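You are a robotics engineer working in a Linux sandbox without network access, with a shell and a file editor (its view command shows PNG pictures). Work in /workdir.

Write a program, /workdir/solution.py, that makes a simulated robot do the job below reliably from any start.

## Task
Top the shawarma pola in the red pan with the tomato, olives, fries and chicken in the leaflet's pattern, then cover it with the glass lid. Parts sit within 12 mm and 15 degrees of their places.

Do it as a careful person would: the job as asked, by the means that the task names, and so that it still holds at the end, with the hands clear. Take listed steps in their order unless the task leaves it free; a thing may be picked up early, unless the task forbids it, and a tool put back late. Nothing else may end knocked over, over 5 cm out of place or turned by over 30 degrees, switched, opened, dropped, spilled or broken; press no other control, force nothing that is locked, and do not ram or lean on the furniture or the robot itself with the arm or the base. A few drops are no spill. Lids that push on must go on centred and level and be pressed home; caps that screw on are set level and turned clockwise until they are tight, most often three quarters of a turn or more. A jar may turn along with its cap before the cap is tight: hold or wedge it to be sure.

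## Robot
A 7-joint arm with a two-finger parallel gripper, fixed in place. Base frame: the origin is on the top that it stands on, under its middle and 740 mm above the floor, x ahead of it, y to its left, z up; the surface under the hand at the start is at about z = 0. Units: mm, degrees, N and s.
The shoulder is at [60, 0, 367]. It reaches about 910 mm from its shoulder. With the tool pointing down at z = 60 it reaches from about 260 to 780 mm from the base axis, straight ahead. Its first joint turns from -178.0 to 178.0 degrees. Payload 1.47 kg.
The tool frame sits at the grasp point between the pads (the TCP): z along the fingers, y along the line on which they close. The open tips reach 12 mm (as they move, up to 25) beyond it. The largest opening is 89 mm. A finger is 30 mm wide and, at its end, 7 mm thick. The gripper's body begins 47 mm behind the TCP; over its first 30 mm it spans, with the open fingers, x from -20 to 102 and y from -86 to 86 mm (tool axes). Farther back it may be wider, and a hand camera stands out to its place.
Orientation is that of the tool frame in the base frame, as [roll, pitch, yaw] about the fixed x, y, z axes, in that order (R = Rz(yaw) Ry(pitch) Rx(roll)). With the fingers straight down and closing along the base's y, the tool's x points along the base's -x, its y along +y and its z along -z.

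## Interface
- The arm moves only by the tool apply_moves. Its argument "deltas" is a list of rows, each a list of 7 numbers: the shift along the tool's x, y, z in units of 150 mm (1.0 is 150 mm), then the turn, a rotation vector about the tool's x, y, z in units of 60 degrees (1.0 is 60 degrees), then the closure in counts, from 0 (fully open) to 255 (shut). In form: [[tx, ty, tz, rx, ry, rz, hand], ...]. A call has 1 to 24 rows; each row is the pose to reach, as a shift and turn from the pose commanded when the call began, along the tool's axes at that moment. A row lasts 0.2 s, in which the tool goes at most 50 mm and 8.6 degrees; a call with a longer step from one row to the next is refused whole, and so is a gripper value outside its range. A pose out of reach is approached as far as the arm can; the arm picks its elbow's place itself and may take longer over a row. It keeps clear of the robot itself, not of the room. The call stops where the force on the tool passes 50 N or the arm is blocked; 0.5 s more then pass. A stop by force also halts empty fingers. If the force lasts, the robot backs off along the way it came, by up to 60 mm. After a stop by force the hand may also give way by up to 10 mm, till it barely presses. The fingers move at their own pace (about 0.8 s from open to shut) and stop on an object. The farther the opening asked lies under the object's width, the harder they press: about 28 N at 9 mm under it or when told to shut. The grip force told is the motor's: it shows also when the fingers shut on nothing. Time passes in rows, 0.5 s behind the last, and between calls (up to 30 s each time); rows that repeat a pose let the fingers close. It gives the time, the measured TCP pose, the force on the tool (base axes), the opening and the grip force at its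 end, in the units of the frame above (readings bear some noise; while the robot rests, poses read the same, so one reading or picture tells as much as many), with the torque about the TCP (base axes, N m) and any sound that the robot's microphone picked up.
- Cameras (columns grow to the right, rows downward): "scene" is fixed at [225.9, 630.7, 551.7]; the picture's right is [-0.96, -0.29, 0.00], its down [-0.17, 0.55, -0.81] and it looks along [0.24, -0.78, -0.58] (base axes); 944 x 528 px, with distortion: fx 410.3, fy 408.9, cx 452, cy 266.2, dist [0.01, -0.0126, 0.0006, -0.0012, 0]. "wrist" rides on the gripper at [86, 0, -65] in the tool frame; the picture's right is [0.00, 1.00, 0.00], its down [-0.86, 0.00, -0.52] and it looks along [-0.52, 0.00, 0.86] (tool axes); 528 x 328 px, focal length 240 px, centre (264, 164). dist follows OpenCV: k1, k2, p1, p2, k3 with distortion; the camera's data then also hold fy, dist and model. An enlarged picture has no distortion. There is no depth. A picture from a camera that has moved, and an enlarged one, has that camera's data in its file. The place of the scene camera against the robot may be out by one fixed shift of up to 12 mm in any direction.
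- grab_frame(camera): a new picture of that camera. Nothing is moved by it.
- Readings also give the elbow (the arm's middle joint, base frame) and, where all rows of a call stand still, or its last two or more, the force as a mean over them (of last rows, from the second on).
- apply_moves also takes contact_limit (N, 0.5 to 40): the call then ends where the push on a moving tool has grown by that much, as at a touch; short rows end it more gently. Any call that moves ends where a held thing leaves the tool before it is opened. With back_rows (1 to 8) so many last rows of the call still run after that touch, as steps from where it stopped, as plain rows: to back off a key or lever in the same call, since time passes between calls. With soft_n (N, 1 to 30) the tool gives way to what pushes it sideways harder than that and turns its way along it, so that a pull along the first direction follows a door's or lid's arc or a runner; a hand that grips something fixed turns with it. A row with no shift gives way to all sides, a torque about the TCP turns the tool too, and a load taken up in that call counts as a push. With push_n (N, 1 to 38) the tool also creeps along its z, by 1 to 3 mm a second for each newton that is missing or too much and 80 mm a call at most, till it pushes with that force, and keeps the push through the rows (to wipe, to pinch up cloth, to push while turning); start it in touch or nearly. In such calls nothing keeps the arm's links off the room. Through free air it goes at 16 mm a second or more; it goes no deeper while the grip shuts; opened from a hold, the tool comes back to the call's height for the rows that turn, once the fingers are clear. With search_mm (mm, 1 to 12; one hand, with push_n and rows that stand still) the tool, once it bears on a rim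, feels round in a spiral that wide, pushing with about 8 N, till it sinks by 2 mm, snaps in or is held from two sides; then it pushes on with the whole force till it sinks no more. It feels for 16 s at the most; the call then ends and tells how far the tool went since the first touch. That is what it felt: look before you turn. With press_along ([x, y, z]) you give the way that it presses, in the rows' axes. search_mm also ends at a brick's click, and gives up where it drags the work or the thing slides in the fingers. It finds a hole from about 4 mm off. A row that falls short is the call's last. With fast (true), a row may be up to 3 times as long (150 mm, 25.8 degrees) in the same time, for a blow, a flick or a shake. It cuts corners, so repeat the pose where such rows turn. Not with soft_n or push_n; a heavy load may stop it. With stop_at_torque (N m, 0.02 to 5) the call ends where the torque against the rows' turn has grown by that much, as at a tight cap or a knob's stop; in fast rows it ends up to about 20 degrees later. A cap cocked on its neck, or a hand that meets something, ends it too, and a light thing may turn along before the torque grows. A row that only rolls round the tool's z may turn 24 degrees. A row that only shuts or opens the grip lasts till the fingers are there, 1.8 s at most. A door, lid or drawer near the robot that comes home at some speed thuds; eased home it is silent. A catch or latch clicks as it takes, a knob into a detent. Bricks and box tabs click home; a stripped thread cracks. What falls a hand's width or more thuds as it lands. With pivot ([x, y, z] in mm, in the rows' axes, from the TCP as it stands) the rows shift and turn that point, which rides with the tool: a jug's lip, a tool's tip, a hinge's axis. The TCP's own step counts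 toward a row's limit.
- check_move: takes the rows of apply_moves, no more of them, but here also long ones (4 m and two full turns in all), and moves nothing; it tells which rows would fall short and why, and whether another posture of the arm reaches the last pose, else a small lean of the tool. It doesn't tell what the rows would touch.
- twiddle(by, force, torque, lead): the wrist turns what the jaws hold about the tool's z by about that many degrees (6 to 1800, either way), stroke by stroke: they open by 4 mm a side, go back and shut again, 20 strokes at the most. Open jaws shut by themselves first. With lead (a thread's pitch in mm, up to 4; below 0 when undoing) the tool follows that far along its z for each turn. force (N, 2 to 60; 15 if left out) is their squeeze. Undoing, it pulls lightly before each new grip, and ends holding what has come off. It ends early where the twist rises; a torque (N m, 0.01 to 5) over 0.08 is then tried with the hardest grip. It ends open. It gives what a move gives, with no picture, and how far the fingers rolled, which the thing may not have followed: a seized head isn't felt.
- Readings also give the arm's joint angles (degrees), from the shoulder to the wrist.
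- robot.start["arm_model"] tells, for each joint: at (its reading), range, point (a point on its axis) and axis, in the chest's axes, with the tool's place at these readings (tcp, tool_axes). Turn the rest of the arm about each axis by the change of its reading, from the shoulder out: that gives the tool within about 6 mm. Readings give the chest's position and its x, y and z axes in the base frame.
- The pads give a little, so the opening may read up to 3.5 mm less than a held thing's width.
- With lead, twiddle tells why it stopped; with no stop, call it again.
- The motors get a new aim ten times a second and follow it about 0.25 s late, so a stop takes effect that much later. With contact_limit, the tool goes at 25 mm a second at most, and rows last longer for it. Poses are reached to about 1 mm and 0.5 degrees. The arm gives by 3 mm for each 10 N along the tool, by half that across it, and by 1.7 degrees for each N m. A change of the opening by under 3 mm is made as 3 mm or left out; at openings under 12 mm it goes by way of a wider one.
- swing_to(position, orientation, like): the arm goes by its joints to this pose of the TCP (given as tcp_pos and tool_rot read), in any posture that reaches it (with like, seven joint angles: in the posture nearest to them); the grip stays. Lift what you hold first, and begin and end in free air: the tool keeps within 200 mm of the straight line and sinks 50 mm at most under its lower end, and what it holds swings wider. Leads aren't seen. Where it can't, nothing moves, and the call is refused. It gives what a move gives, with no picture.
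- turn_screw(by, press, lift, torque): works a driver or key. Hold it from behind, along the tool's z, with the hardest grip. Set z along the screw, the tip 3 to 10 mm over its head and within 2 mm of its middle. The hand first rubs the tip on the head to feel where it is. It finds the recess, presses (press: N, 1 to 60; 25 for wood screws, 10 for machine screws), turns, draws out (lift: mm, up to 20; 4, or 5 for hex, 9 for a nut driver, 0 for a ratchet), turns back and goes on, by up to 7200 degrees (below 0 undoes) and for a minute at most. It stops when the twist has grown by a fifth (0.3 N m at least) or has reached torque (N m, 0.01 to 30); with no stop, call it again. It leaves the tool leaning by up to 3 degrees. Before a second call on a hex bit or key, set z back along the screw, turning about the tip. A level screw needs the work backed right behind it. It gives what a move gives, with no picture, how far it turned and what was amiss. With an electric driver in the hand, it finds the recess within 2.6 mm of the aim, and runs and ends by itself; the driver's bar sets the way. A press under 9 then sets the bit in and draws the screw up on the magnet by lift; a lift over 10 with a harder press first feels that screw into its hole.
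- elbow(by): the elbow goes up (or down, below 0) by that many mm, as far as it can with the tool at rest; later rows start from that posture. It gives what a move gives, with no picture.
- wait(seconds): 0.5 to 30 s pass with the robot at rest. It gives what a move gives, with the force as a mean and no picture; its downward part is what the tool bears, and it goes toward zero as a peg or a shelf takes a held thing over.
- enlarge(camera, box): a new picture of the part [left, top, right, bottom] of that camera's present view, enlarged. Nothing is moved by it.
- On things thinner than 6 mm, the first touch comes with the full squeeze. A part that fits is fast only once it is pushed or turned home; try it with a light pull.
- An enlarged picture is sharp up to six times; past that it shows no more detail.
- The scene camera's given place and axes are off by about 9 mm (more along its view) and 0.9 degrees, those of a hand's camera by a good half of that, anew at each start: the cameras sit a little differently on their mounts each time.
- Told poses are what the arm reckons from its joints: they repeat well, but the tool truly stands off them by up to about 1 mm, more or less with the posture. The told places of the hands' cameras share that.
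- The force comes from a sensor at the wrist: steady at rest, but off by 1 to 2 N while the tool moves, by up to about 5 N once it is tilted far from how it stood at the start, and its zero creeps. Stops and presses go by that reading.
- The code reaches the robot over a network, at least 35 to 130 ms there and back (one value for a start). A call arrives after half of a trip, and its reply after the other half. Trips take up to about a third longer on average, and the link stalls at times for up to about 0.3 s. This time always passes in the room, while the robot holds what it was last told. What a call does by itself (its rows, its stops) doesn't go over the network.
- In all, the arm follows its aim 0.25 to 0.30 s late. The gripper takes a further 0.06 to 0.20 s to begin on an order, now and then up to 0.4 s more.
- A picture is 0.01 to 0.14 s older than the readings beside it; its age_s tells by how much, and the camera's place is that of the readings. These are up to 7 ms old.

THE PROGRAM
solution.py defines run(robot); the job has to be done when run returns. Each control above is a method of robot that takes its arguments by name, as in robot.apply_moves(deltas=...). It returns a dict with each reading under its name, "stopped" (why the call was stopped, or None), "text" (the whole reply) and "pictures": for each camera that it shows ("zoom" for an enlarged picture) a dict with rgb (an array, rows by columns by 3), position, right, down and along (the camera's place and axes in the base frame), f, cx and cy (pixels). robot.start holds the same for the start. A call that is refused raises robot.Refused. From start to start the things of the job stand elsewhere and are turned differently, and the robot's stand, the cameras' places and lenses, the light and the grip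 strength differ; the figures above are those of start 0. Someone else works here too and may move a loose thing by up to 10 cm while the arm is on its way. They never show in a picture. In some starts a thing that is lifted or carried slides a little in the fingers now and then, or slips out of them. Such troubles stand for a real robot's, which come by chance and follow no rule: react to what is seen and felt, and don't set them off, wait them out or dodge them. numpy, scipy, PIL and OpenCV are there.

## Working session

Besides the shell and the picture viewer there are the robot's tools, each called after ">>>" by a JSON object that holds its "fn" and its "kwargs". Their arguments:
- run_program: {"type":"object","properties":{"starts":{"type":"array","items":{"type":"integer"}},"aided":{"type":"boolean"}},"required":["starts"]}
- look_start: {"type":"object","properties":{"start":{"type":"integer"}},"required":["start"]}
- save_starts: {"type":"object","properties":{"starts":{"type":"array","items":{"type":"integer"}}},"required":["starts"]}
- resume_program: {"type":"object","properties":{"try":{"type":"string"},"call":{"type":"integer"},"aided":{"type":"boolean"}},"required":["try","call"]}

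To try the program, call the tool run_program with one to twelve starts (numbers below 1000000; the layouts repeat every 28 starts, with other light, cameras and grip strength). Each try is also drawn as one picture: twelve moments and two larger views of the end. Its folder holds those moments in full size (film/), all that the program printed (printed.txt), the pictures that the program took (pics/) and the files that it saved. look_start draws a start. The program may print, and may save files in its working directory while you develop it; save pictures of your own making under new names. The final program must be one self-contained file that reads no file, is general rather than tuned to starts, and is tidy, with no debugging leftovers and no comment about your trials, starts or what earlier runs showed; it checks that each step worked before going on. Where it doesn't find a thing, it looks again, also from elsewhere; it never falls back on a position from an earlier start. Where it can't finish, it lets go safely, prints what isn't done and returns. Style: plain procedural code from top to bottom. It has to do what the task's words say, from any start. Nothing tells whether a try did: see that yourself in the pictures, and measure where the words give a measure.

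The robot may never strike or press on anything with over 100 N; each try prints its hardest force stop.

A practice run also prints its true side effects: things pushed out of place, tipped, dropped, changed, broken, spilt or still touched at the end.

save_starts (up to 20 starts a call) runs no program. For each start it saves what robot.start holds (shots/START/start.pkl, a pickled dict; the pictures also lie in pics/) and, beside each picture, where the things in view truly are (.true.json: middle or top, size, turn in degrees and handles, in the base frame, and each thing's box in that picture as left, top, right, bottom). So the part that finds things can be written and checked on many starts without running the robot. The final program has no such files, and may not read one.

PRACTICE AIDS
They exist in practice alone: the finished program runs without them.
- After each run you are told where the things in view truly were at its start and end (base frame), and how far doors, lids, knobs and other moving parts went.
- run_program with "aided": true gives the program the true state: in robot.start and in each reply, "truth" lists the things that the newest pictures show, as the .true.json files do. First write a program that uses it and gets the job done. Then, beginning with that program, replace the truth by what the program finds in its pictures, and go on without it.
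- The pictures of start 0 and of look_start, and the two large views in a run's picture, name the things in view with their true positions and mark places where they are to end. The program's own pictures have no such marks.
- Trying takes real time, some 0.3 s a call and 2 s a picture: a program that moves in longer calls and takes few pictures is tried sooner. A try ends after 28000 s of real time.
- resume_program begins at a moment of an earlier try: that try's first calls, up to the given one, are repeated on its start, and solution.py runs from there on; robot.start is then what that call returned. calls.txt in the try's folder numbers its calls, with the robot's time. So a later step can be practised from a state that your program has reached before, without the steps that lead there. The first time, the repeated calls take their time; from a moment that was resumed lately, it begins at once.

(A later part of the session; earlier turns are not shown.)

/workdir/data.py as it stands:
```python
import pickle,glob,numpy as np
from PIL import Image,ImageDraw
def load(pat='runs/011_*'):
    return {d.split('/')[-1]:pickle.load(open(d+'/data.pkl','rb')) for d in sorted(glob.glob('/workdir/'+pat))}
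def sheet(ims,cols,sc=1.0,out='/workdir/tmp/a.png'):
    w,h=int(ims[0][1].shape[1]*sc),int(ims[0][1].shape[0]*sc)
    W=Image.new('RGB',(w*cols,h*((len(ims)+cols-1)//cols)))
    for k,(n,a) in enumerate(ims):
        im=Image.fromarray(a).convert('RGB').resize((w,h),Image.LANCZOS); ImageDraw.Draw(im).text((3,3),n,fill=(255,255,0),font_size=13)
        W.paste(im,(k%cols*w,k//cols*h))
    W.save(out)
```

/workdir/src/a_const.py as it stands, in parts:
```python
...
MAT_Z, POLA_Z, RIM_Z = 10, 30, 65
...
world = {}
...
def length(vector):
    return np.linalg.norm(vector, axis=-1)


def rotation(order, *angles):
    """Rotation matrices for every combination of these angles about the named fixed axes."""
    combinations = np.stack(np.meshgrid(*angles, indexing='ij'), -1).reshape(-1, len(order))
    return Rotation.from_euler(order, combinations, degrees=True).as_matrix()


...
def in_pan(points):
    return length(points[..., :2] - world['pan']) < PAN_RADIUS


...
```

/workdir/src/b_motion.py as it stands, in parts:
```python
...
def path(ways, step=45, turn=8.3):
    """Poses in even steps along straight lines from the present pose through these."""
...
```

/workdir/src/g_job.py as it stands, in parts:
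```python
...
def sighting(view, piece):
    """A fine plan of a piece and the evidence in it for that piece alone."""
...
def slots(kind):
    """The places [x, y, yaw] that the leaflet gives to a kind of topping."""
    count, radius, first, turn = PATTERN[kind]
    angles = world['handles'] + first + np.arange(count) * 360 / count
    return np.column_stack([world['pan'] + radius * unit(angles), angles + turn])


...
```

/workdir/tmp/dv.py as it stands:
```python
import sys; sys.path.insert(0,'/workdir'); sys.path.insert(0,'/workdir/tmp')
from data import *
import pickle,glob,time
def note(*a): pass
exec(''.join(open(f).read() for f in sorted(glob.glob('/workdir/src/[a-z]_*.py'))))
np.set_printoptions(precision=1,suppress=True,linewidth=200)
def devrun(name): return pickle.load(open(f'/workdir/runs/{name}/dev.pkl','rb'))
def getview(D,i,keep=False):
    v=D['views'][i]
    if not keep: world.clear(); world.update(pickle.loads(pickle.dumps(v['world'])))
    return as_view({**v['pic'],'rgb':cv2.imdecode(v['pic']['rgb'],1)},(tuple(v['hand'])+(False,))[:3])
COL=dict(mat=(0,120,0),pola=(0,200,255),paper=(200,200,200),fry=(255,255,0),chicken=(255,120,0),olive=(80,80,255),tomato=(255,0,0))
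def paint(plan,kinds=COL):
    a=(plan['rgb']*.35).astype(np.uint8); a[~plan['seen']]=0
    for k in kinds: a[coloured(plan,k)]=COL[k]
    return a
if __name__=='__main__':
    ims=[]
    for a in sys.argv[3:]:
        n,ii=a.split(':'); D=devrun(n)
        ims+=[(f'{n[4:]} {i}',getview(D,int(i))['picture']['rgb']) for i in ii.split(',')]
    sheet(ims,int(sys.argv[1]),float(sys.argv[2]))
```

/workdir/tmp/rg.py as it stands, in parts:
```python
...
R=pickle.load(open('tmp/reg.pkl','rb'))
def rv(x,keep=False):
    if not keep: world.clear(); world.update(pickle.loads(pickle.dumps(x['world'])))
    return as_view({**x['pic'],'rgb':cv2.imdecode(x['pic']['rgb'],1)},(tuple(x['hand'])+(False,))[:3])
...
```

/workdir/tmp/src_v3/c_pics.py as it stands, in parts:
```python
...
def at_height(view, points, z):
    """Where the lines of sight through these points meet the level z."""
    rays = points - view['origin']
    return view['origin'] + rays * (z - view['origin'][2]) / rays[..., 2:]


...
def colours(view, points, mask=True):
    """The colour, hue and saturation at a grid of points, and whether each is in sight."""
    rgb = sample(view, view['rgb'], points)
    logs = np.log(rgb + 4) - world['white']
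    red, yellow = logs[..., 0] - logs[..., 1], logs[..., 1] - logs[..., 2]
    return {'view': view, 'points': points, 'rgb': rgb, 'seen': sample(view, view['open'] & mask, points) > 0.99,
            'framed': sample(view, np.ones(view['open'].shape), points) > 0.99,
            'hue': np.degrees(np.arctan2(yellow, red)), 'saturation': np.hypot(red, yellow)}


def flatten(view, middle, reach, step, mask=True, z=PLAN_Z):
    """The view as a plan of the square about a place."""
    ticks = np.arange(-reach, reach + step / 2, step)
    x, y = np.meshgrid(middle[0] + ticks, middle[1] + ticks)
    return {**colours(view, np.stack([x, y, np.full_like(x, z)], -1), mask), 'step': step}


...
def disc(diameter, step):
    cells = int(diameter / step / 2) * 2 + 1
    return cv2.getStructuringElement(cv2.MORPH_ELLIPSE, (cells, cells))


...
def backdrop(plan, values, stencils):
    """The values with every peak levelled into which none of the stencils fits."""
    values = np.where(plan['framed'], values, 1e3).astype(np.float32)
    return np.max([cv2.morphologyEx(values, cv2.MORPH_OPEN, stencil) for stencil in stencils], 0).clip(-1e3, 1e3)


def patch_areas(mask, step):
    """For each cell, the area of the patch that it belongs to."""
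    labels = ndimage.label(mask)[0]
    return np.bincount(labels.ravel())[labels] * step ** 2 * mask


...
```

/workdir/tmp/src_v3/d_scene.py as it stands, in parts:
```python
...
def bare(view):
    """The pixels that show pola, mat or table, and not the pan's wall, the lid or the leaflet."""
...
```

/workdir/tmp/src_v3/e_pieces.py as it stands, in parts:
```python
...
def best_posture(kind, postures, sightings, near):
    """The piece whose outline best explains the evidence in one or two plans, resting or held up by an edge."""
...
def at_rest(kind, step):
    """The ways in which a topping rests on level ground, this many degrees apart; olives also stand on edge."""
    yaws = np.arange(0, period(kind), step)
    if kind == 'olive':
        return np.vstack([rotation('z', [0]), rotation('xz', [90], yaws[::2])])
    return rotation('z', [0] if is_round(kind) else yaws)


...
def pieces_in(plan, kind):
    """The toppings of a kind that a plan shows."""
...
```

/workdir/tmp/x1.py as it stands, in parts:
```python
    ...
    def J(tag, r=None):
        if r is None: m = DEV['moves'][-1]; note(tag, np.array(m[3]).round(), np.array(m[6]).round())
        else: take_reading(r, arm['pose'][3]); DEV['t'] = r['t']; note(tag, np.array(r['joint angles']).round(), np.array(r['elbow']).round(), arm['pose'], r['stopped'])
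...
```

View /workdir/tmp/a.png

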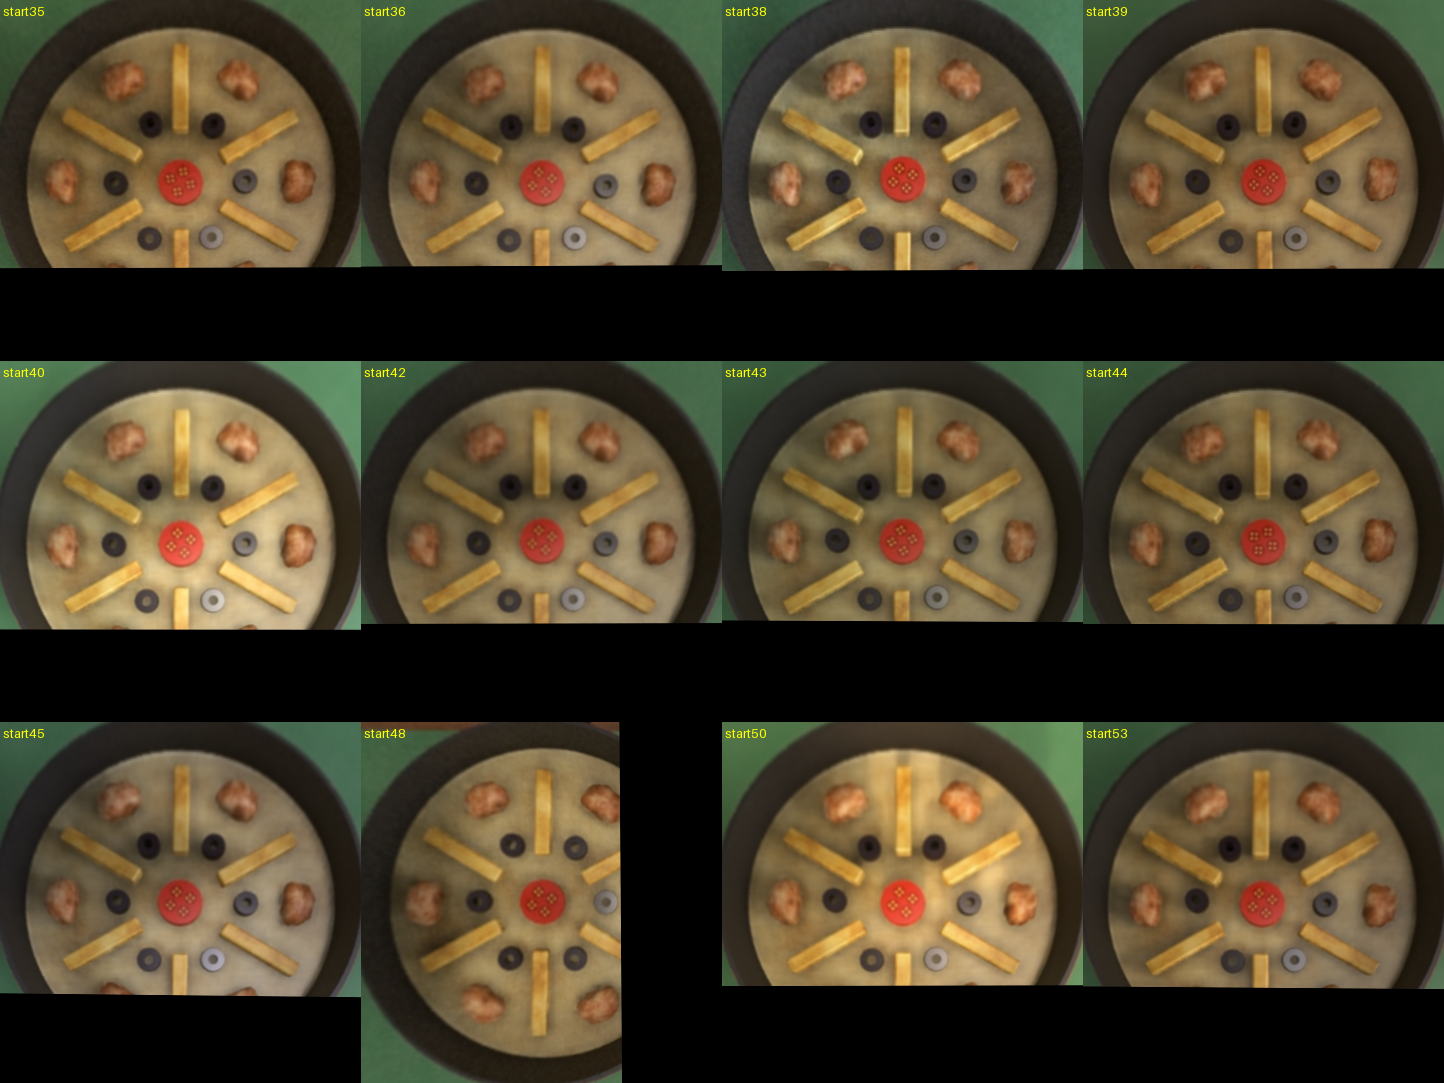

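View /workdir/runs/021_start48/film.png

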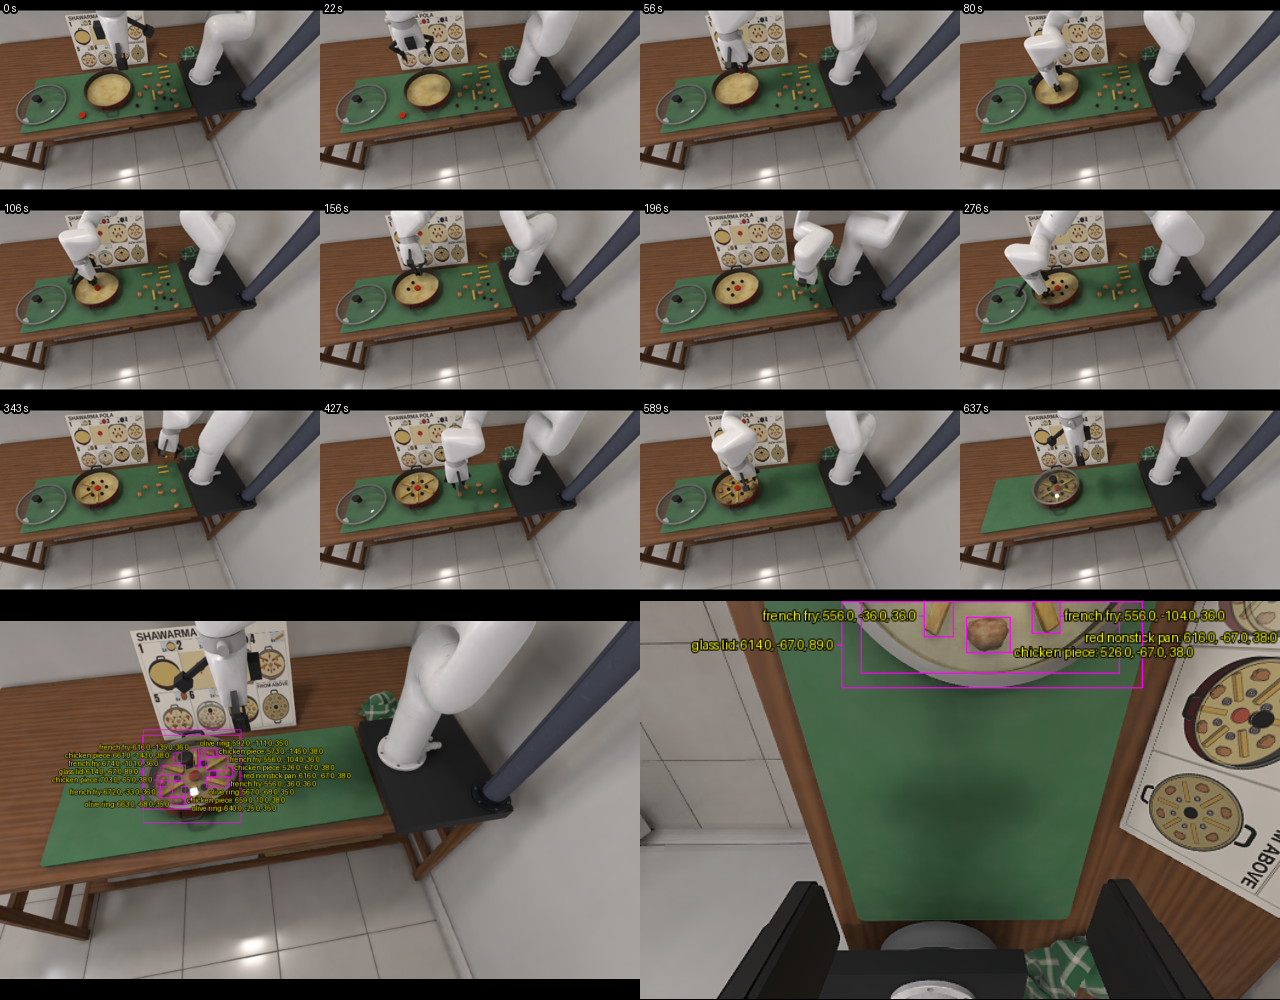

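```bash
cd /workdir && cat tmp/sh.sh; sh tmp/sh.sh 021_start50 425 490 | cut -c1-210 | grep -v 'zoom\|pan check'; python3 - <<'EOF'
import sys; sys.path.insert(0,'tmp')
from dv import *
D=devrun('021_start50')
for m in D['moves']:
    if 425<m[0]<480: print(round(m[0]),m[1].round(),np.round(m[3]),np.round(m[6]))
EOF
```

```text
#!/bin/bash
awk -v a=$2 -v b=$3 '$1>=a && $1<=b' /workdir/runs/$1/log.txt | grep -v "pan check\|zoom$" | sed 's/  */ /g; s/the force on the tool changed by as much a/TOUCH/' | cut -c1-${4:-190}
 426.0 c306 view 81 [ 595.8 -117.3 108.8 -149.7 3.7 -5.9] 
 429.3 c307 lowered -0.4 21.4 23.8
 433.2 c312 view 82 [ 639. -96.7 130.8 -150.1 -0.2 0.2] 
 433.2 c313 examine chicken [ 596.9 -121.9 37.8] 30.0 tilt 0.0 share 0.92
 433.2 c313 misfit chicken 3 0.02
 435.8 c316 view 84 [ 551.8 -92. 132.9 -150.1 0.3 -0.1] 
 435.8 c317 examine chicken [558.5 -71.7 37.8] 123.0 tilt 0.0 share 0.02
 439.2 c320 view 86 [ 306.9 66.6 111.7 -119.9 0.2 -0.2] 
 439.2 c321 examine chicken [283.1 26.4 17.8] -117.0 tilt 0.0 share 0.86
 439.2 c321 misfit chicken 5 26.14
 439.2 c322 short row 3, 4, 5, 6, 7, 8 (row 3: the arm would meet the robot's body; short by 5.0 mm and 110.0 degrees; another p
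 439.2 c323 short row 3, 4, 5, 6, 7, 8 (row 3: the arm would meet the robot's body; short by 5.0 mm and 110.0 degrees; another p
 439.2 c324 short row 3, 4, 5, 6, 7, 8 (row 3: the arm would meet the robot's body; short by 5.0 mm and 109.0 degrees; another p
 439.2 c325 short row 3, 4, 5, 6, 7, 8 (row 3: the arm would meet the robot's body; short by 5.0 mm and 131.0 degrees; another p
 439.2 c326 short row 8, 9 (row 8: joint 7 at its end (1 is at the shoulder); short by 13.0 mm and 52.0 degrees; another posture
 439.2 c327 short row 8, 9 (row 8: joint 7 at its end (1 is at the shoulder); short by 13.0 mm and 52.0 degrees; another posture
 439.2 c328 short row 3, 4, 5, 6, 7, 8 (row 3: the arm would meet the robot's body; short by 4.0 mm and 111.0 degrees; another p
 439.2 c329 short row 3, 4, 5, 6, 7, 8 (row 3: the arm would meet the robot's body; short by 6.0 mm and 109.0 degrees; another p
 439.2 c330 short row 3, 4, 5, 6, 7, 8 (row 3: the arm would meet the robot's body; short by 5.0 mm and 110.0 degrees; another p
 439.2 c331 short row 8, 9 (row 8: joint 7 at its end (1 is at the shoulder); short by 13.0 mm and 52.0 degrees; another posture
 439.2 c332 short row 8, 9 (row 8: joint 7 at its end (1 is at the shoulder); short by 14.0 mm and 51.0 degrees; another posture
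 439.2 c333 short row 8, 9 (row 8: joint 7 at its end (1 is at the shoulder); short by 13.0 mm and 52.0 degrees; another posture
 439.2 c334 short row 8, 9 (row 8: joint 7 at its end (1 is at the shoulder); short by 13.0 mm and 52.0 degrees; another posture
 439.2 c335 short row 8, 9 (row 8: joint 7 at its end (1 is at the shoulder); short by 14.0 mm and 54.0 degrees; another posture
 439.2 c336 short row 3, 4, 5, 6, 7, 8 (row 3: the arm would meet the robot's body; short by 5.0 mm and 110.0 degrees; another p
 439.2 c337 plan 4.5 grasp [ 283.1 26.4 35.9 -117. 0. -0. ] 34 drop [ 320. -155. 36.6 -120. 0. -0. ]
 449.7 c340 gripped 21.4 20.0
 457.7 c343 move to [499.2 26.5 108. 63.6 2.3 4.1] off [-6.7 -1. 0.8 -6.3 -0.1 -0.2] F [0.1, 0.3, -0.4] J [-49.6, 85.1, 86.1, 111.8, 93.0, -80.1, -175.3]
 467.0 c346 lowered 0.2 21.4 20.1
 474.0 c350 home [ -7. -10. 0. 139. 0. 50. -7.]
 479.2 c353 view 88 [555.5 30.2 166.1 0.1 -0.1 -0.1] 
 482.7 c356 view 89 [ 268.6 -154.4 111.4 -0.2 0.1 0.1] 
 482.7 c357 examine chicken [ 318.7 -156. 17.8] -117.0 tilt 0.0 share 0.89
 482.7 c357 misfit chicken 5 27.89
 482.7 c358 plan 18.9 grasp [ 318.7 -156. 35.9 63. 0. 0. ] 34 drop [595.7 28.4 58.4 -30. 3.5 6.1]
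426 [ 594. -118.  108. -150.    4.   -6.] [ 20.  37. -32. 114.  25.  32. 123.] [268.  46. 575.]
429 [ 596. -120.   58. -150.    4.   -6.] [ 17.  44. -28. 112.  29.  27. 121.] [293.  44. 548.]
430 [ 595. -120.   58. -150.    3.   -6.] [ 17.  44. -28. 112.  29.  27. 121.] [293.  44. 547.]
432 [ 594. -118.  108. -150.    3.   -6.] [ 21.  37. -32. 114.  25.  32. 123.] [268.  48. 575.]
433 [ 640.  -97.  132. -150.    0.    0.] [ 16.  41. -30.  98.  26.  48. 124.] [286.  36. 557.]
436 [ 551.  -92.  132. -150.    0.    0.] [ 22.  28. -33. 121.  24.  38. 122.] [233.  39. 606.]
439 [ 308.   67.  112. -120.    0.    0.] [ 39. -10. -28. 172. -16.  17. 146.] [ 73. -21. 664.]
445 [ 283.   26.  102. -117.    0.    0.] [ 30. -12. -32. 177. -24.  14. 138.] [ 60. -32. 663.]
448 [ 283.   26.   36. -117.    0.    0.] [ -4.  18.  22. 171.  40. -10.  94.] [198.  10. 631.]
450 [ 283.   27.   36. -117.   -0.   -0.] [ -4.  18.  22. 171.  40. -10.  94.] [198.  10. 631.]
452 [ 283.   27.  102. -117.   -0.   -0.] [-47.  21.  68. 154. 130. -26.   3.] [180. -59. 633.]
458 [499.  26. 108.  64.   2.   4.] [ -50.   85.   86.  112.   93.  -80. -175.] [ 289. -189.  389.]
463 [ 320. -155.  108. -120.    0.    0.] [-93.  63.  81. 142. 100. -64. -15.] [  97. -268.  492.]
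467 [ 320. -155.   37. -120.    0.    0.] [-87.  67.  68. 142.  88. -59.  -9.] [ 124. -274.  464.]
468 [ 320. -155.   37. -120.    0.   -0.] [-87.  67.  68. 142.  89. -59. -10.] [ 124. -274.  463.]
470 [ 320. -155.  108. -120.   -0.    0.] [-93.  63.  81. 142. 101. -64. -16.] [  97. -268.  492.]
474 [450. -45. 260.   0.   0.   0.] [ -63.   56.   92.  112.  122.  -79. -134.] [ 216. -193.  531.]
479 [555.  30. 166.   0.   0.   0.] [ -1.  19.   4. 122.  -2.  40.   5.] [203.   2. 628.]
```

```bash
cd /workdir && for a in "38 355 385" "39 405 425" "40 170 190" "43 445 480" "44 140 200" "45 460 482"; do set -- $a; echo == $1; sh tmp/sh.sh 021_start$1 $2 $3 | grep -v 'zoom\|pan check\| view \|misfit' | cut -c1-165; done
```

```text
== 38
 361.2 c276 gripped 21.8 26.4
 362.7 c277 move stopped in row 5: the held thing left the tool; the commande to [390.7 6.7 108. 59.8 6.2 -3.5] off [-0.9 -0.1 0. 0.1 0.1 0. ] F [-0.2, 0.0, -0.3] J 
 362.7 c277 LOST [389.8 6.6 108. 59.9 6.3 -3.4]
 366.5 c284 examine fry [586.6 -44.7 36. ] 84.0 tilt 0.0 share 0.61
 366.5 c285 plan 211.6 grasp [580.6 -44. 60.2 -96. 13.9 -1.5] 23 drop [499.1 -18.2 71.1 -31.3 -13.5 16.4]
 376.4 c287 move stopped in row 4: TOUCH to [580.6 -44. 60.2 -96. 13.9 -1.5] off [-2.4 0.1 7.6 0.3 -0.2 -0. ] F [0.2, 0.1, 0.4] J [21.5, 35.7, -21.0, 124.5, 49.9, 12
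 376.4 c287 MISSED
 379.1 c292 examine tomato [552.4 -46.5 35. ] 0.0 tilt 0.0 share 0.87
 381.1 c296 examine olive [602.2 -45.9 35. ] 0.0 tilt 0.0 share 0.75
 383.1 c300 examine fry [494. -13.1 36. ] 150.0 tilt 0.0 share 0.83
== 39
 407.2 c319 examine chicken [347.5 -43. 17.8] 180.0 tilt 0.0 share 0.89
 407.2 c320 plan 20.5 grasp [347.5 -43. 35.9 0. 0. 0. ] 34 drop [638.3 -46.8 58.4 -90.5 7. -0.1]
 418.0 c323 gripped 14.1 0.0
 419.4 c324 MISSED
 424.2 c329 examine chicken [272.5 -42.2 17.8] 162.0 tilt 0.0 share 0.9
 424.2 c330 short row 8, 9 (row 8: joint 7 at its end (1 is at the shoulder); short by 57.0 mm and 49.0 degrees; another posture
 424.2 c331 short row 8, 9 (row 8: joint 7 at its end (1 is at the shoulder); short by 58.0 mm and 49.0 degrees; another posture
 424.2 c332 plan 25.9 grasp [270.1 -41.4 38.2 -18. -9.5 3.1] 34 drop [638. -44.3 60.7 -89.9 7. 10. ]
== 40
 170.8 c141 examine olive [212.9 69.1 15. ] 0.0 tilt 0.0 share 0.82
 170.8 c142 plan 14.2 grasp [215.8 68.3 36.2 -15. 0. 0. ] 30 drop [506.3 -45.3 56.9 -15. 0. 0. ]
 181.1 c145 gripped 10.9 0.1
 182.2 c146 MISSED
 185.9 c149 home [ -5. -10. -2. 139. -0. 50. -6.]
== 43
 449.0 c324 gripped 23.8 19.9
 460.1 c329 move stopped in row 6: TOUCH to [ 512.1 -120.2 58.4 -27. -3.2 -6.2] off [ 0.6 0.6 2.2 -0.3 0.1 0.2] F [-0.4, -0.5, 0.6] J [-59.9, 44.0, 46.8, 121.7, -60.
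 460.1 c329 lowered 2.2 23.8 20.4
 465.4 c333 home [ -6. -10. 0. 139. -0. 50. -6.]
 470.4 c337 examine chicken [ 508.1 -123.7 37.8] -12.0 tilt 0.0 share 0.94
 470.4 c338 plan 56.5 grasp [ 517.4 -123. 58.7 -12. -1.5 -6.8] 29 drop [ 514.3 -121.2 61.2 -30.6 5. -11.1]
 478.6 c341 gripped 21.8 23.3
== 44
 141.5 c116 examine olive [221.5 97. 15. ] 0.0 tilt 0.0 share 0.81
 141.5 c117 plan 10.3 grasp [224.5 97. 36.2 0. 0. 0. ] 30 drop [533.3 5.5 56.9 -0.5 0. 0. ]
 152.6 c120 gripped 10.8 0.0
 153.8 c121 MISSED
 157.5 c124 home [ -6. -10. -1. 139. -0. 50. -6.]
 165.0 c128 examine olive [165.4 90.8 15. ] 0.0 tilt 0.0 share 0.8
 165.0 c129 plan 38.3 grasp [164.9 90.8 40. 0. -20. 0. ] 30 drop [527.6 5.6 61.2 -0.5 -15. 0.1]
 176.9 c133 gripped 18.0 17.4
 183.9 c138 lowered 0.2 18.0 16.2
 188.6 c144 examine olive [529.8 5.3 35. ] 0.0 tilt 0.0 share 0.82
 188.6 c144 SEARCH olive
 197.4 c154 examine olive [302.4 107.4 15. ] 0.0 tilt 0.0 share 0.77
 197.4 c155 plan 4.5 grasp [300.9 110. 36.2 -60. 0. 0. ] 30 drop [503.4 -34.9 56.9 -60.5 0. 0. ]
== 45
 462.0 c340 examine chicken [278.9 24.7 17.8] -177.0 tilt 0.0 share 0.88
 462.0 c341 plan 34.9 grasp [278.9 24.7 35.9 3. 0. 0. ] 34 drop [ 517.6 -106.7 58.4 150.5 -3.4 -6.1]
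 473.1 c344 gripped 14.0 0.1
 474.3 c345 MISSED
 480.7 c350 examine chicken [204.3 -29.3 17.8] 174.0 tilt 0.0 share 0.87
 480.7 c351 short row 9, 10 (row 9: joint 7 at its end (1 is at the shoulder); short by 6.0 mm and 25.0 degrees; another posture
 480.7 c352 short row 8, 9 (row 8: joint 7 at its end (1 is at the shoulder); short by 20.0 mm and 51.0 degrees; another posture
 480.7 c353 short row 8, 9 (row 8: joint 7 at its end (1 is at the shoulder); short by 21.0 mm and 51.0 degrees; another posture
 480.7 c354 short row 9, 10 (row 9: joint 7 at its end (1 is at the shoulder); short by 6.0 mm and 25.0 degrees; another posture
 480.7 c355 short row 8, 9 (row 8: joint 7 at its end (1 is at the shoulder); short by 20.0 mm and 51.0 degrees; another posture
 480.7 c356 short row 8, 9 (row 8: joint 7 at its end (1 is at the shoulder); short by 20.0 mm and 51.0 degrees; another posture
 480.7 c357 short row 9, 10 (row 9: joint 7 at its end (1 is at the shoulder); short by 6.0 mm and 25.0 degrees; another posture
 480.7 c358 short row 9, 10, 11 (row 9: joint 3, 7 at its end (1 is at the shoulder); short by 21.0 mm and 89.0 degrees; another
 480.7 c359 short row 9, 10, 11 (row 9: joint 3, 7 at its end (1 is at the shoulder); short by 22.0 mm and 89.0 degrees; another
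 480.7 c360 short row 8, 9 (row 8: joint 7 at its end (1 is at the shoulder); short by 20.0 mm and 51.0 degrees; another posture
 480.7 c361 short row 9, 10 (row 9: joint 7 at its end (1 is at the shoulder); short by 6.0 mm and 25.0 degrees; another posture
 480.7 c362 short row 9, 10, 11 (row 9: joint 3, 7 at its end (1 is at the shoulder); short by 22.0 mm and 89.0 degrees; another
 480.7 c363 short row 9, 10 (row 9: joint 7 at its end (1 is at the shoulder); short by 6.0 mm and 25.0 degrees; another posture
 480.7 c364 short row 8, 9 (row 8: joint 7 at its end (1 is at the shoulder); short by 20.0 mm and 49.0 degrees; another posture
 480.7 c365 short row 8, 9 (row 8: joint 7 at its end (1 is at the shoulder); short by 20.0 mm and 51.0 degrees; another posture
 480.7 c366 plan 16.2 grasp [210.9 -30. 38.2 -6. -9.9 1. ] 34 drop [ 326.4 -144.1 38.9 -15. -9.7 2.6]
```

```bash
cd /workdir && cat > tmp/el.py <<'EOF'
from dv import *
for r in sorted(glob.glob('runs/020_start*')+glob.glob('runs/021_start*')):
    D=devrun(r[5:]); M=D['moves']; E=np.array([m[6] for m in M]); J=np.array([m[3] for m in M]); W=np.array([m[5] for m in M])
    c=np.any(np.abs(J[:,0:5:2])>(75,50,75),1)
    print(r[5:],'n',len(M),'contorted',c.sum(),'held',(c&(W<33)).sum(),'elbow min z',E[E[:,2].argmin()].round(),'min y',E[E[:,1].argmin()].round(),'min x',E[:,0].min().round(), 'J2max',J[:,1].max().round())
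EOF
python3 tmp/el.py; sh tmp/sh.sh 021_start38 362 367 | cut -c1-120
```

```text
020_start28 n 256 contorted 38 held 30 elbow min z [346. -50. 433.] min y [  84. -198.  588.] min x -42.0 J2max 67.0
020_start30 n 178 contorted 32 held 28 elbow min z [329. -96. 451.] min y [  80. -258.  515.] min x -37.0 J2max 64.0
020_start32 n 232 contorted 53 held 42 elbow min z [355. -39. 362.] min y [ 179. -244.  488.] min x -37.0 J2max 81.0
020_start33 n 301 contorted 64 held 52 elbow min z [342.  87. 332.] min y [ 162. -258.  474.] min x -35.0 J2max 87.0
020_start37 n 242 contorted 67 held 54 elbow min z [355. -30. 346.] min y [ 185. -227.  514.] min x -47.0 J2max 84.0
020_start46 n 266 contorted 36 held 30 elbow min z [343.  15. 457.] min y [  65. -207.  581.] min x -57.0 J2max 63.0
020_start47 n 250 contorted 27 held 22 elbow min z [358.   5. 369.] min y [ 211. -218.  502.] min x -39.0 J2max 80.0
020_start49 n 222 contorted 46 held 38 elbow min z [357.   1. 344.] min y [ 178. -245.  488.] min x -36.0 J2max 84.0
020_start51 n 226 contorted 36 held 30 elbow min z [352.  27. 415.] min y [  79. -257.  516.] min x -37.0 J2max 71.0
020_start55 n 244 contorted 46 held 40 elbow min z [357.  20. 384.] min y [ 202. -226.  498.] min x -35.0 J2max 78.0
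021_start35 n 218 contorted 35 held 29 elbow min z [354.  17. 413.] min y [  73. -211.  577.] min x -70.0 J2max 71.0
021_start36 n 221 contorted 40 held 32 elbow min z [346. -46. 437.] min y [ -20. -190.  582.] min x -80.0 J2max 66.0
021_start38 n 247 contorted 42 held 32 elbow min z [353.  39. 405.] min y [ 180. -243.  490.] min x -38.0 J2max 73.0
021_start39 n 243 contorted 32 held 24 elbow min z [352.  20. 423.] min y [ 198. -212.  524.] min x -37.0 J2max 69.0
021_start40 n 228 contorted 21 held 17 elbow min z [355.  -2. 330.] min y [ 207. -167.  565.] min x -35.0 J2max 88.0
021_start42 n 220 contorted 40 held 32 elbow min z [358.  -1. 376.] min y [ 182. -241.  492.] min x -42.0 J2max 78.0
021_start43 n 227 contorted 37 held 29 elbow min z [347. -38. 437.] min y [ 108. -190.  591.] min x -56.0 J2max 66.0
021_start44 n 228 contorted 34 held 26 elbow min z [353.  14. 419.] min y [ 184. -244.  485.] min x -36.0 J2max 70.0
021_start45 n 226 contorted 45 held 35 elbow min z [357.  -1. 353.] min y [ 244. -172.  526.] min x -36.0 J2max 82.0
021_start48 n 233 contorted 53 held 42 elbow min z [357.  -8. 344.] min y [ 229. -210.  493.] min x -37.0 J2max 84.0
021_start50 n 232 contorted 46 held 38 elbow min z [357. -17. 378.] min y [ 124. -274.  464.] min x -36.0 J2max 85.0
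021_start53 n 227 contorted 28 held 24 elbow min z [ 326. -133.  367.] min y [ 211. -190.  539.] min x -38.0 J2max 83.0
 362.7 c277 move stopped in row 5: the held thing left the tool; the commande to [390.7 6.7 108. 59.8 6.2 -3.5] off [-0.
 362.7 c277 LOST [389.8 6.6 108. 59.9 6.3 -3.4]
 363.9 c280 view 74 [373.5 -22.6 185.1 60. -0. 0. ] 
 366.5 c283 view 75 [555.7 -85.3 131.2 60. -0.2 0. ] 
 366.5 c284 examine fry [586.6 -44.7 36. ] 84.0 tilt 0.0 share 0.61
 366.5 c284 misfit fry 1 8.25
 366.5 c285 plan 211.6 grasp [580.6 -44. 60.2 -96. 13.9 -1.5] 23 drop [499.1 -18.2 71.1 -31.3 -13.5 16.4]
```

```bash
cd /workdir && cat > tmp/v6.py <<'EOF'
from dv import *
D=devrun('021_start38'); ims=[]
for i in (74,75,76):
    v=getview(D,i); ims.append((str(i),v['picture']['rgb']))
for i in (74,75,76):
    v=getview(D,i); p=flatten(v,(570,-45),80,0.4,bare(v)); a=np.zeros((328,528,3),np.uint8); q=cv2.resize(paint(p,['fry']),(328,328)); a[:,:328]=q; ims.append((str(i),a))
sheet(ims,3,1)
EOF
python3 tmp/v6.py
```

```text
(no output)
```

View /workdir/tmp/a.png

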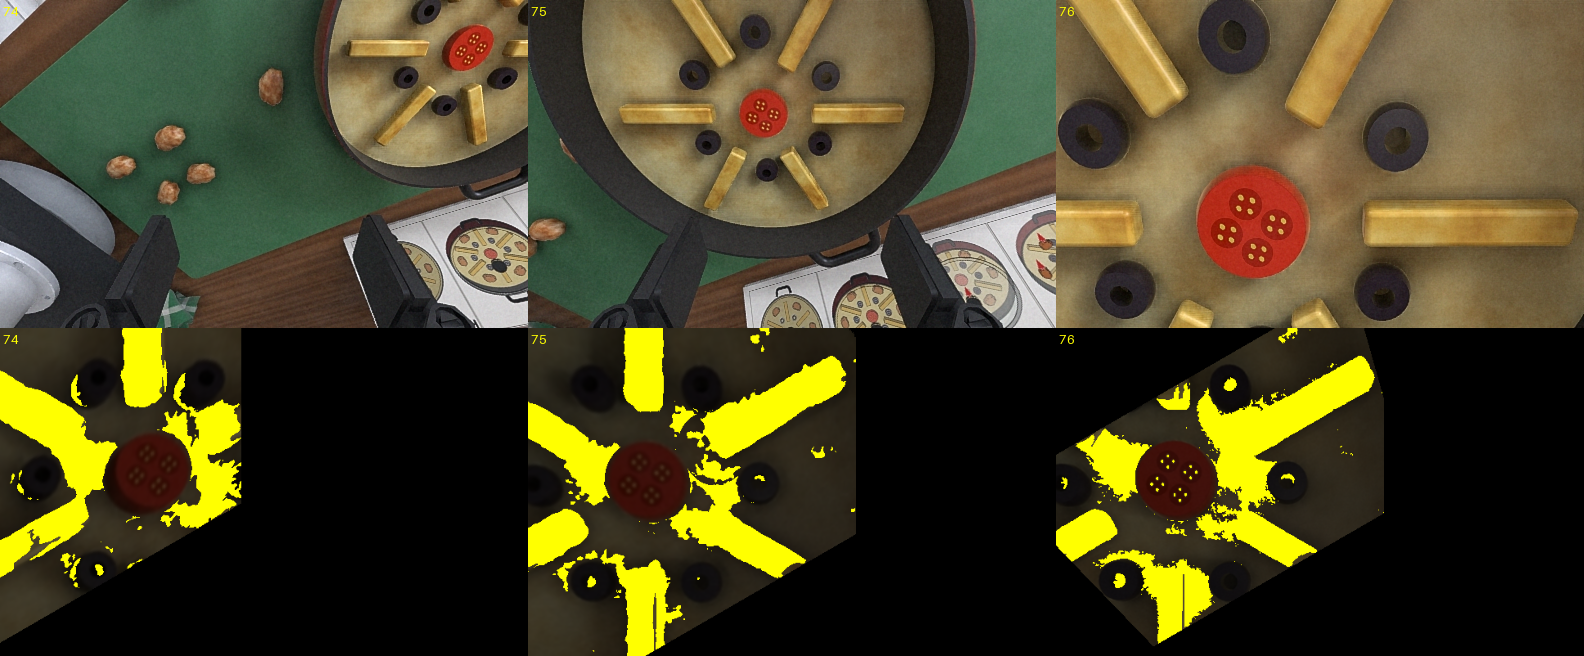

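```bash
cd /workdir && cat tmp/mk.py tmp/rg.py; nproc
```

```text
# dataset of examined pieces: (run, view index, zoom, kind, fit, truth)
from dv import *
import re
out=[]; conf={}; wide=[]
for r in sorted(glob.glob('runs/019_*')+glob.glob('runs/02*_*')):
    n=r[5:]
    try: D=devrun(n)
    except Exception: continue
    L=open(r+'/log.txt').read().splitlines(); last=None; conf[n]=[]
    for k,l in enumerate(L):
        m=re.search(r' view (\d+) .*zoom',l)
        if m: last=int(m[1])
        m=re.search(r'(examine (\w+)|two views) \[([^\]]*)\].*share ([\d.]+)',l)
        if not m: continue
        c=np.array(m[3].split(),float); x=D['views'][last]
        if m[2]:
            kind=m[2]; T=sorted([t for t in x['truth'] if kind[:3] in t['name']],key=lambda t:length(np.array(t['centre'][:2])-c[:2]))
            T=T[0] if T and length(np.array(T[0]['centre'][:2])-c[:2])<8 else None
            out.append(dict(n=n,i=last,kind=kind,c=c,share=float(m[4]),T=T,v={k:x[k] for k in ('pic','hand','world')},second=None))
            if float(m[4])>.6: conf[n].append((kind,c))
        else: out[-1]['second']={k:x[k] for k in ('pic','hand','world')}
    idx=[i for i,x in enumerate(D['views']) if x['pic']['f']<300 and 'handles' in x['world'] and x['hand'][1]>20 and not (len(x['hand'])>2 and x['hand'][2])]
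    W=D['views'][idx[0]]['world']
    wide+=[dict(n=n,i=i,v={**{k:D['views'][i][k] for k in ('pic','hand')},'world':W}) for i in (0,1,3,4)]+[dict(n=n,i=i,v={k:D['views'][i][k] for k in ('pic','hand','world')}) for i in idx[::5]]
pickle.dump(dict(ex=out,conf=conf,wide=wide),open('tmp/reg.pkl','wb')); print(len(out),len(wide),sum(o['second'] is not None for o in out))
from dv import *
import dv
R=pickle.load(open('tmp/reg.pkl','rb'))
def rv(x,keep=False):
    if not keep: world.clear(); world.update(pickle.loads(pickle.dumps(x['world'])))
    return as_view({**x['pic'],'rgb':cv2.imdecode(x['pic']['rgb'],1)},(tuple(x['hand'])+(False,))[:3])
dv.close_up=lambda view,place,reach:view
def first(o):
    v=rv(o['v']); p={'kind':o['kind'],'middle':o['c'],'axes':rotation('z',o['T']['yaw'] if o['T'] else 0)[0]}
    s=[sighting(v,p)]; return best_posture(o['kind'],at_rest(o['kind'],6),s,p['middle']),s
2
```

```bash
cd /workdir && python3 tmp/mk.py && cat > tmp/f1.py <<'EOF'
from rg import *
base=dv.coloured
def variant(name):
    def col(plan,kind):
        if kind!='fry' or name=='old': return base(plan,kind)
        hue,saturation,step=plan['hue'],plan['saturation'],plan['step']
        yellow=np.where((hue>58)&(hue<108),saturation,0)
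        pola=in_pan(at_height(plan['view'],plan['points'],POLA_Z))
        if name=='median':
            sel=pola&plan['seen']&(yellow>0)
            floor=np.where(pola,np.median(np.append(yellow[sel],0)),0)
            b=np.maximum(backdrop(plan,yellow,[disc(30,step)]),floor)
        elif name=='fill':
            sel=pola&plan['seen']&(yellow>0)
            b=backdrop(plan,np.where(pola&(yellow==0),np.median(np.append(yellow[sel],0)),yellow),[disc(30,step)])
        elif name=='fill2':
            sel=pola&plan['seen']&(yellow>0)
            b=backdrop(plan,np.where(pola,np.maximum(yellow,np.percentile(np.append(yellow[sel],0),65)),yellow),[disc(30,step)])
        mask=(yellow>0.45)&(yellow>b+0.12)
        return (mask|(patch_areas(~mask,step)<100))&plan['seen']
    return col
names=sys.argv[1:]
res={n:[0,0,[]] for n in names}
for w in R['wide'][::1]:
    v=rv(w['v'])
    if length(v['origin'][:2]-world['pan'])>220: continue
    plan=flatten(v,world['pan'],135,1.25,bare(v))
    for n in names:
        dv.coloured=variant(n)
        for p in pieces_in(plan,'fry'):
            if not in_pan(p['middle']): continue
            if length(slots('fry')[:,:2]-p['middle'][:2]).min()<7: res[n][0]+=1
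            else: res[n][1]+=1; res[n][2].append((w['n'][2:],w['i'],round(float(p['share']),2)))
for n in names: print(n,res[n][:2],res[n][2][:14])
S={n:[] for n in names}
for o in R['ex']:
    if o['kind']!='fry': continue
    v=rv(o['v'])
    if not in_pan(o['c']): continue
    k=length(slots('fry')[:,:2]-o['c'][:2]); good=k.min()<8
    for n in names:
        dv.coloured=variant(n)
        p={'kind':'fry','middle':o['c'],'axes':rotation('z',slots('fry')[k.argmin(),2] if good else 84)[0]}
        f=best_posture('fry',at_rest('fry',6),[sighting(v,p)],p['middle'])
        S[n].append((good,f['share'],length(f['middle'][:2]-(o['T']['centre'][:2] if o['T'] else np.nan))))
for n in names:
    a=np.array(S[n],float); g=a[:,0]>0
    print(n,'good',g.sum(),np.percentile(a[g,1],[0,2,10,50]).round(2).tolist(),'err',np.nanpercentile(a[g,2],[50,90,100]),'other',a[~g,1].round(2).tolist())
EOF
time python3 tmp/f1.py old median fill fill2
```

```text
1307 435 46
old [296, 19] [('9_start2', 149, 0.8), ('9_start2', 162, 0.8), ('9_start26', 116, 0.26), ('9_start5', 178, 0.34), ('9_start6', 104, 0.32), ('0_start37', 117, 0.4), ('0_start46', 77, 0.39), ('0_start49', 77, 0.56), ('0_start49', 89, 0.26), ('0_start55', 77, 0.45), ('0_start55', 99, 0.32), ('0_start55', 122, 0.81), ('1_start36', 75, 0.46), ('1_start38', 77, 0.77)]
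median [286, 8] [('9_start1', 104, 0.71), ('9_start1', 160, 0.73), ('9_start2', 142, 0.65), ('9_start2', 149, 0.77), ('9_start2', 162, 0.76), ('9_start26', 116, 0.26), ('1_start40', 89, 0.25), ('1_start44', 89, 0.58)]
fill [306, 6] [('9_start2', 149, 0.8), ('9_start2', 162, 0.78), ('9_start26', 116, 0.26), ('9_start5', 178, 0.34), ('1_start40', 89, 0.26), ('1_start45', 104, 0.25)]
fill2 [255, 11] [('9_start1', 104, 0.68), ('9_start1', 140, 0.69), ('9_start1', 160, 0.68), ('9_start2', 142, 0.6), ('9_start2', 149, 0.72), ('9_start2', 162, 0.61), ('9_start26', 116, 0.25), ('9_start26', 136, 0.36), ('0_start49', 89, 0.36), ('1_start43', 80, 0.45), ('1_start44', 89, 0.53)]
old good 201 [0.64, 0.71, 0.79, 0.87] err [1.1 2.8 3.9] other [0.63]
median good 201 [0.45, 0.59, 0.75, 0.85] err [1.2 2.8 4.1] other [0.22]
fill good 201 [0.64, 0.7, 0.79, 0.86] err [1.2 2.8 4.1] other [0.26]
fill2 good 201 [0.38, 0.49, 0.57, 0.83] err [1.2 3.1 4.1] other [0.21]
real	4m27.406s
user	4m14.266s
sys	0m0.398s
```

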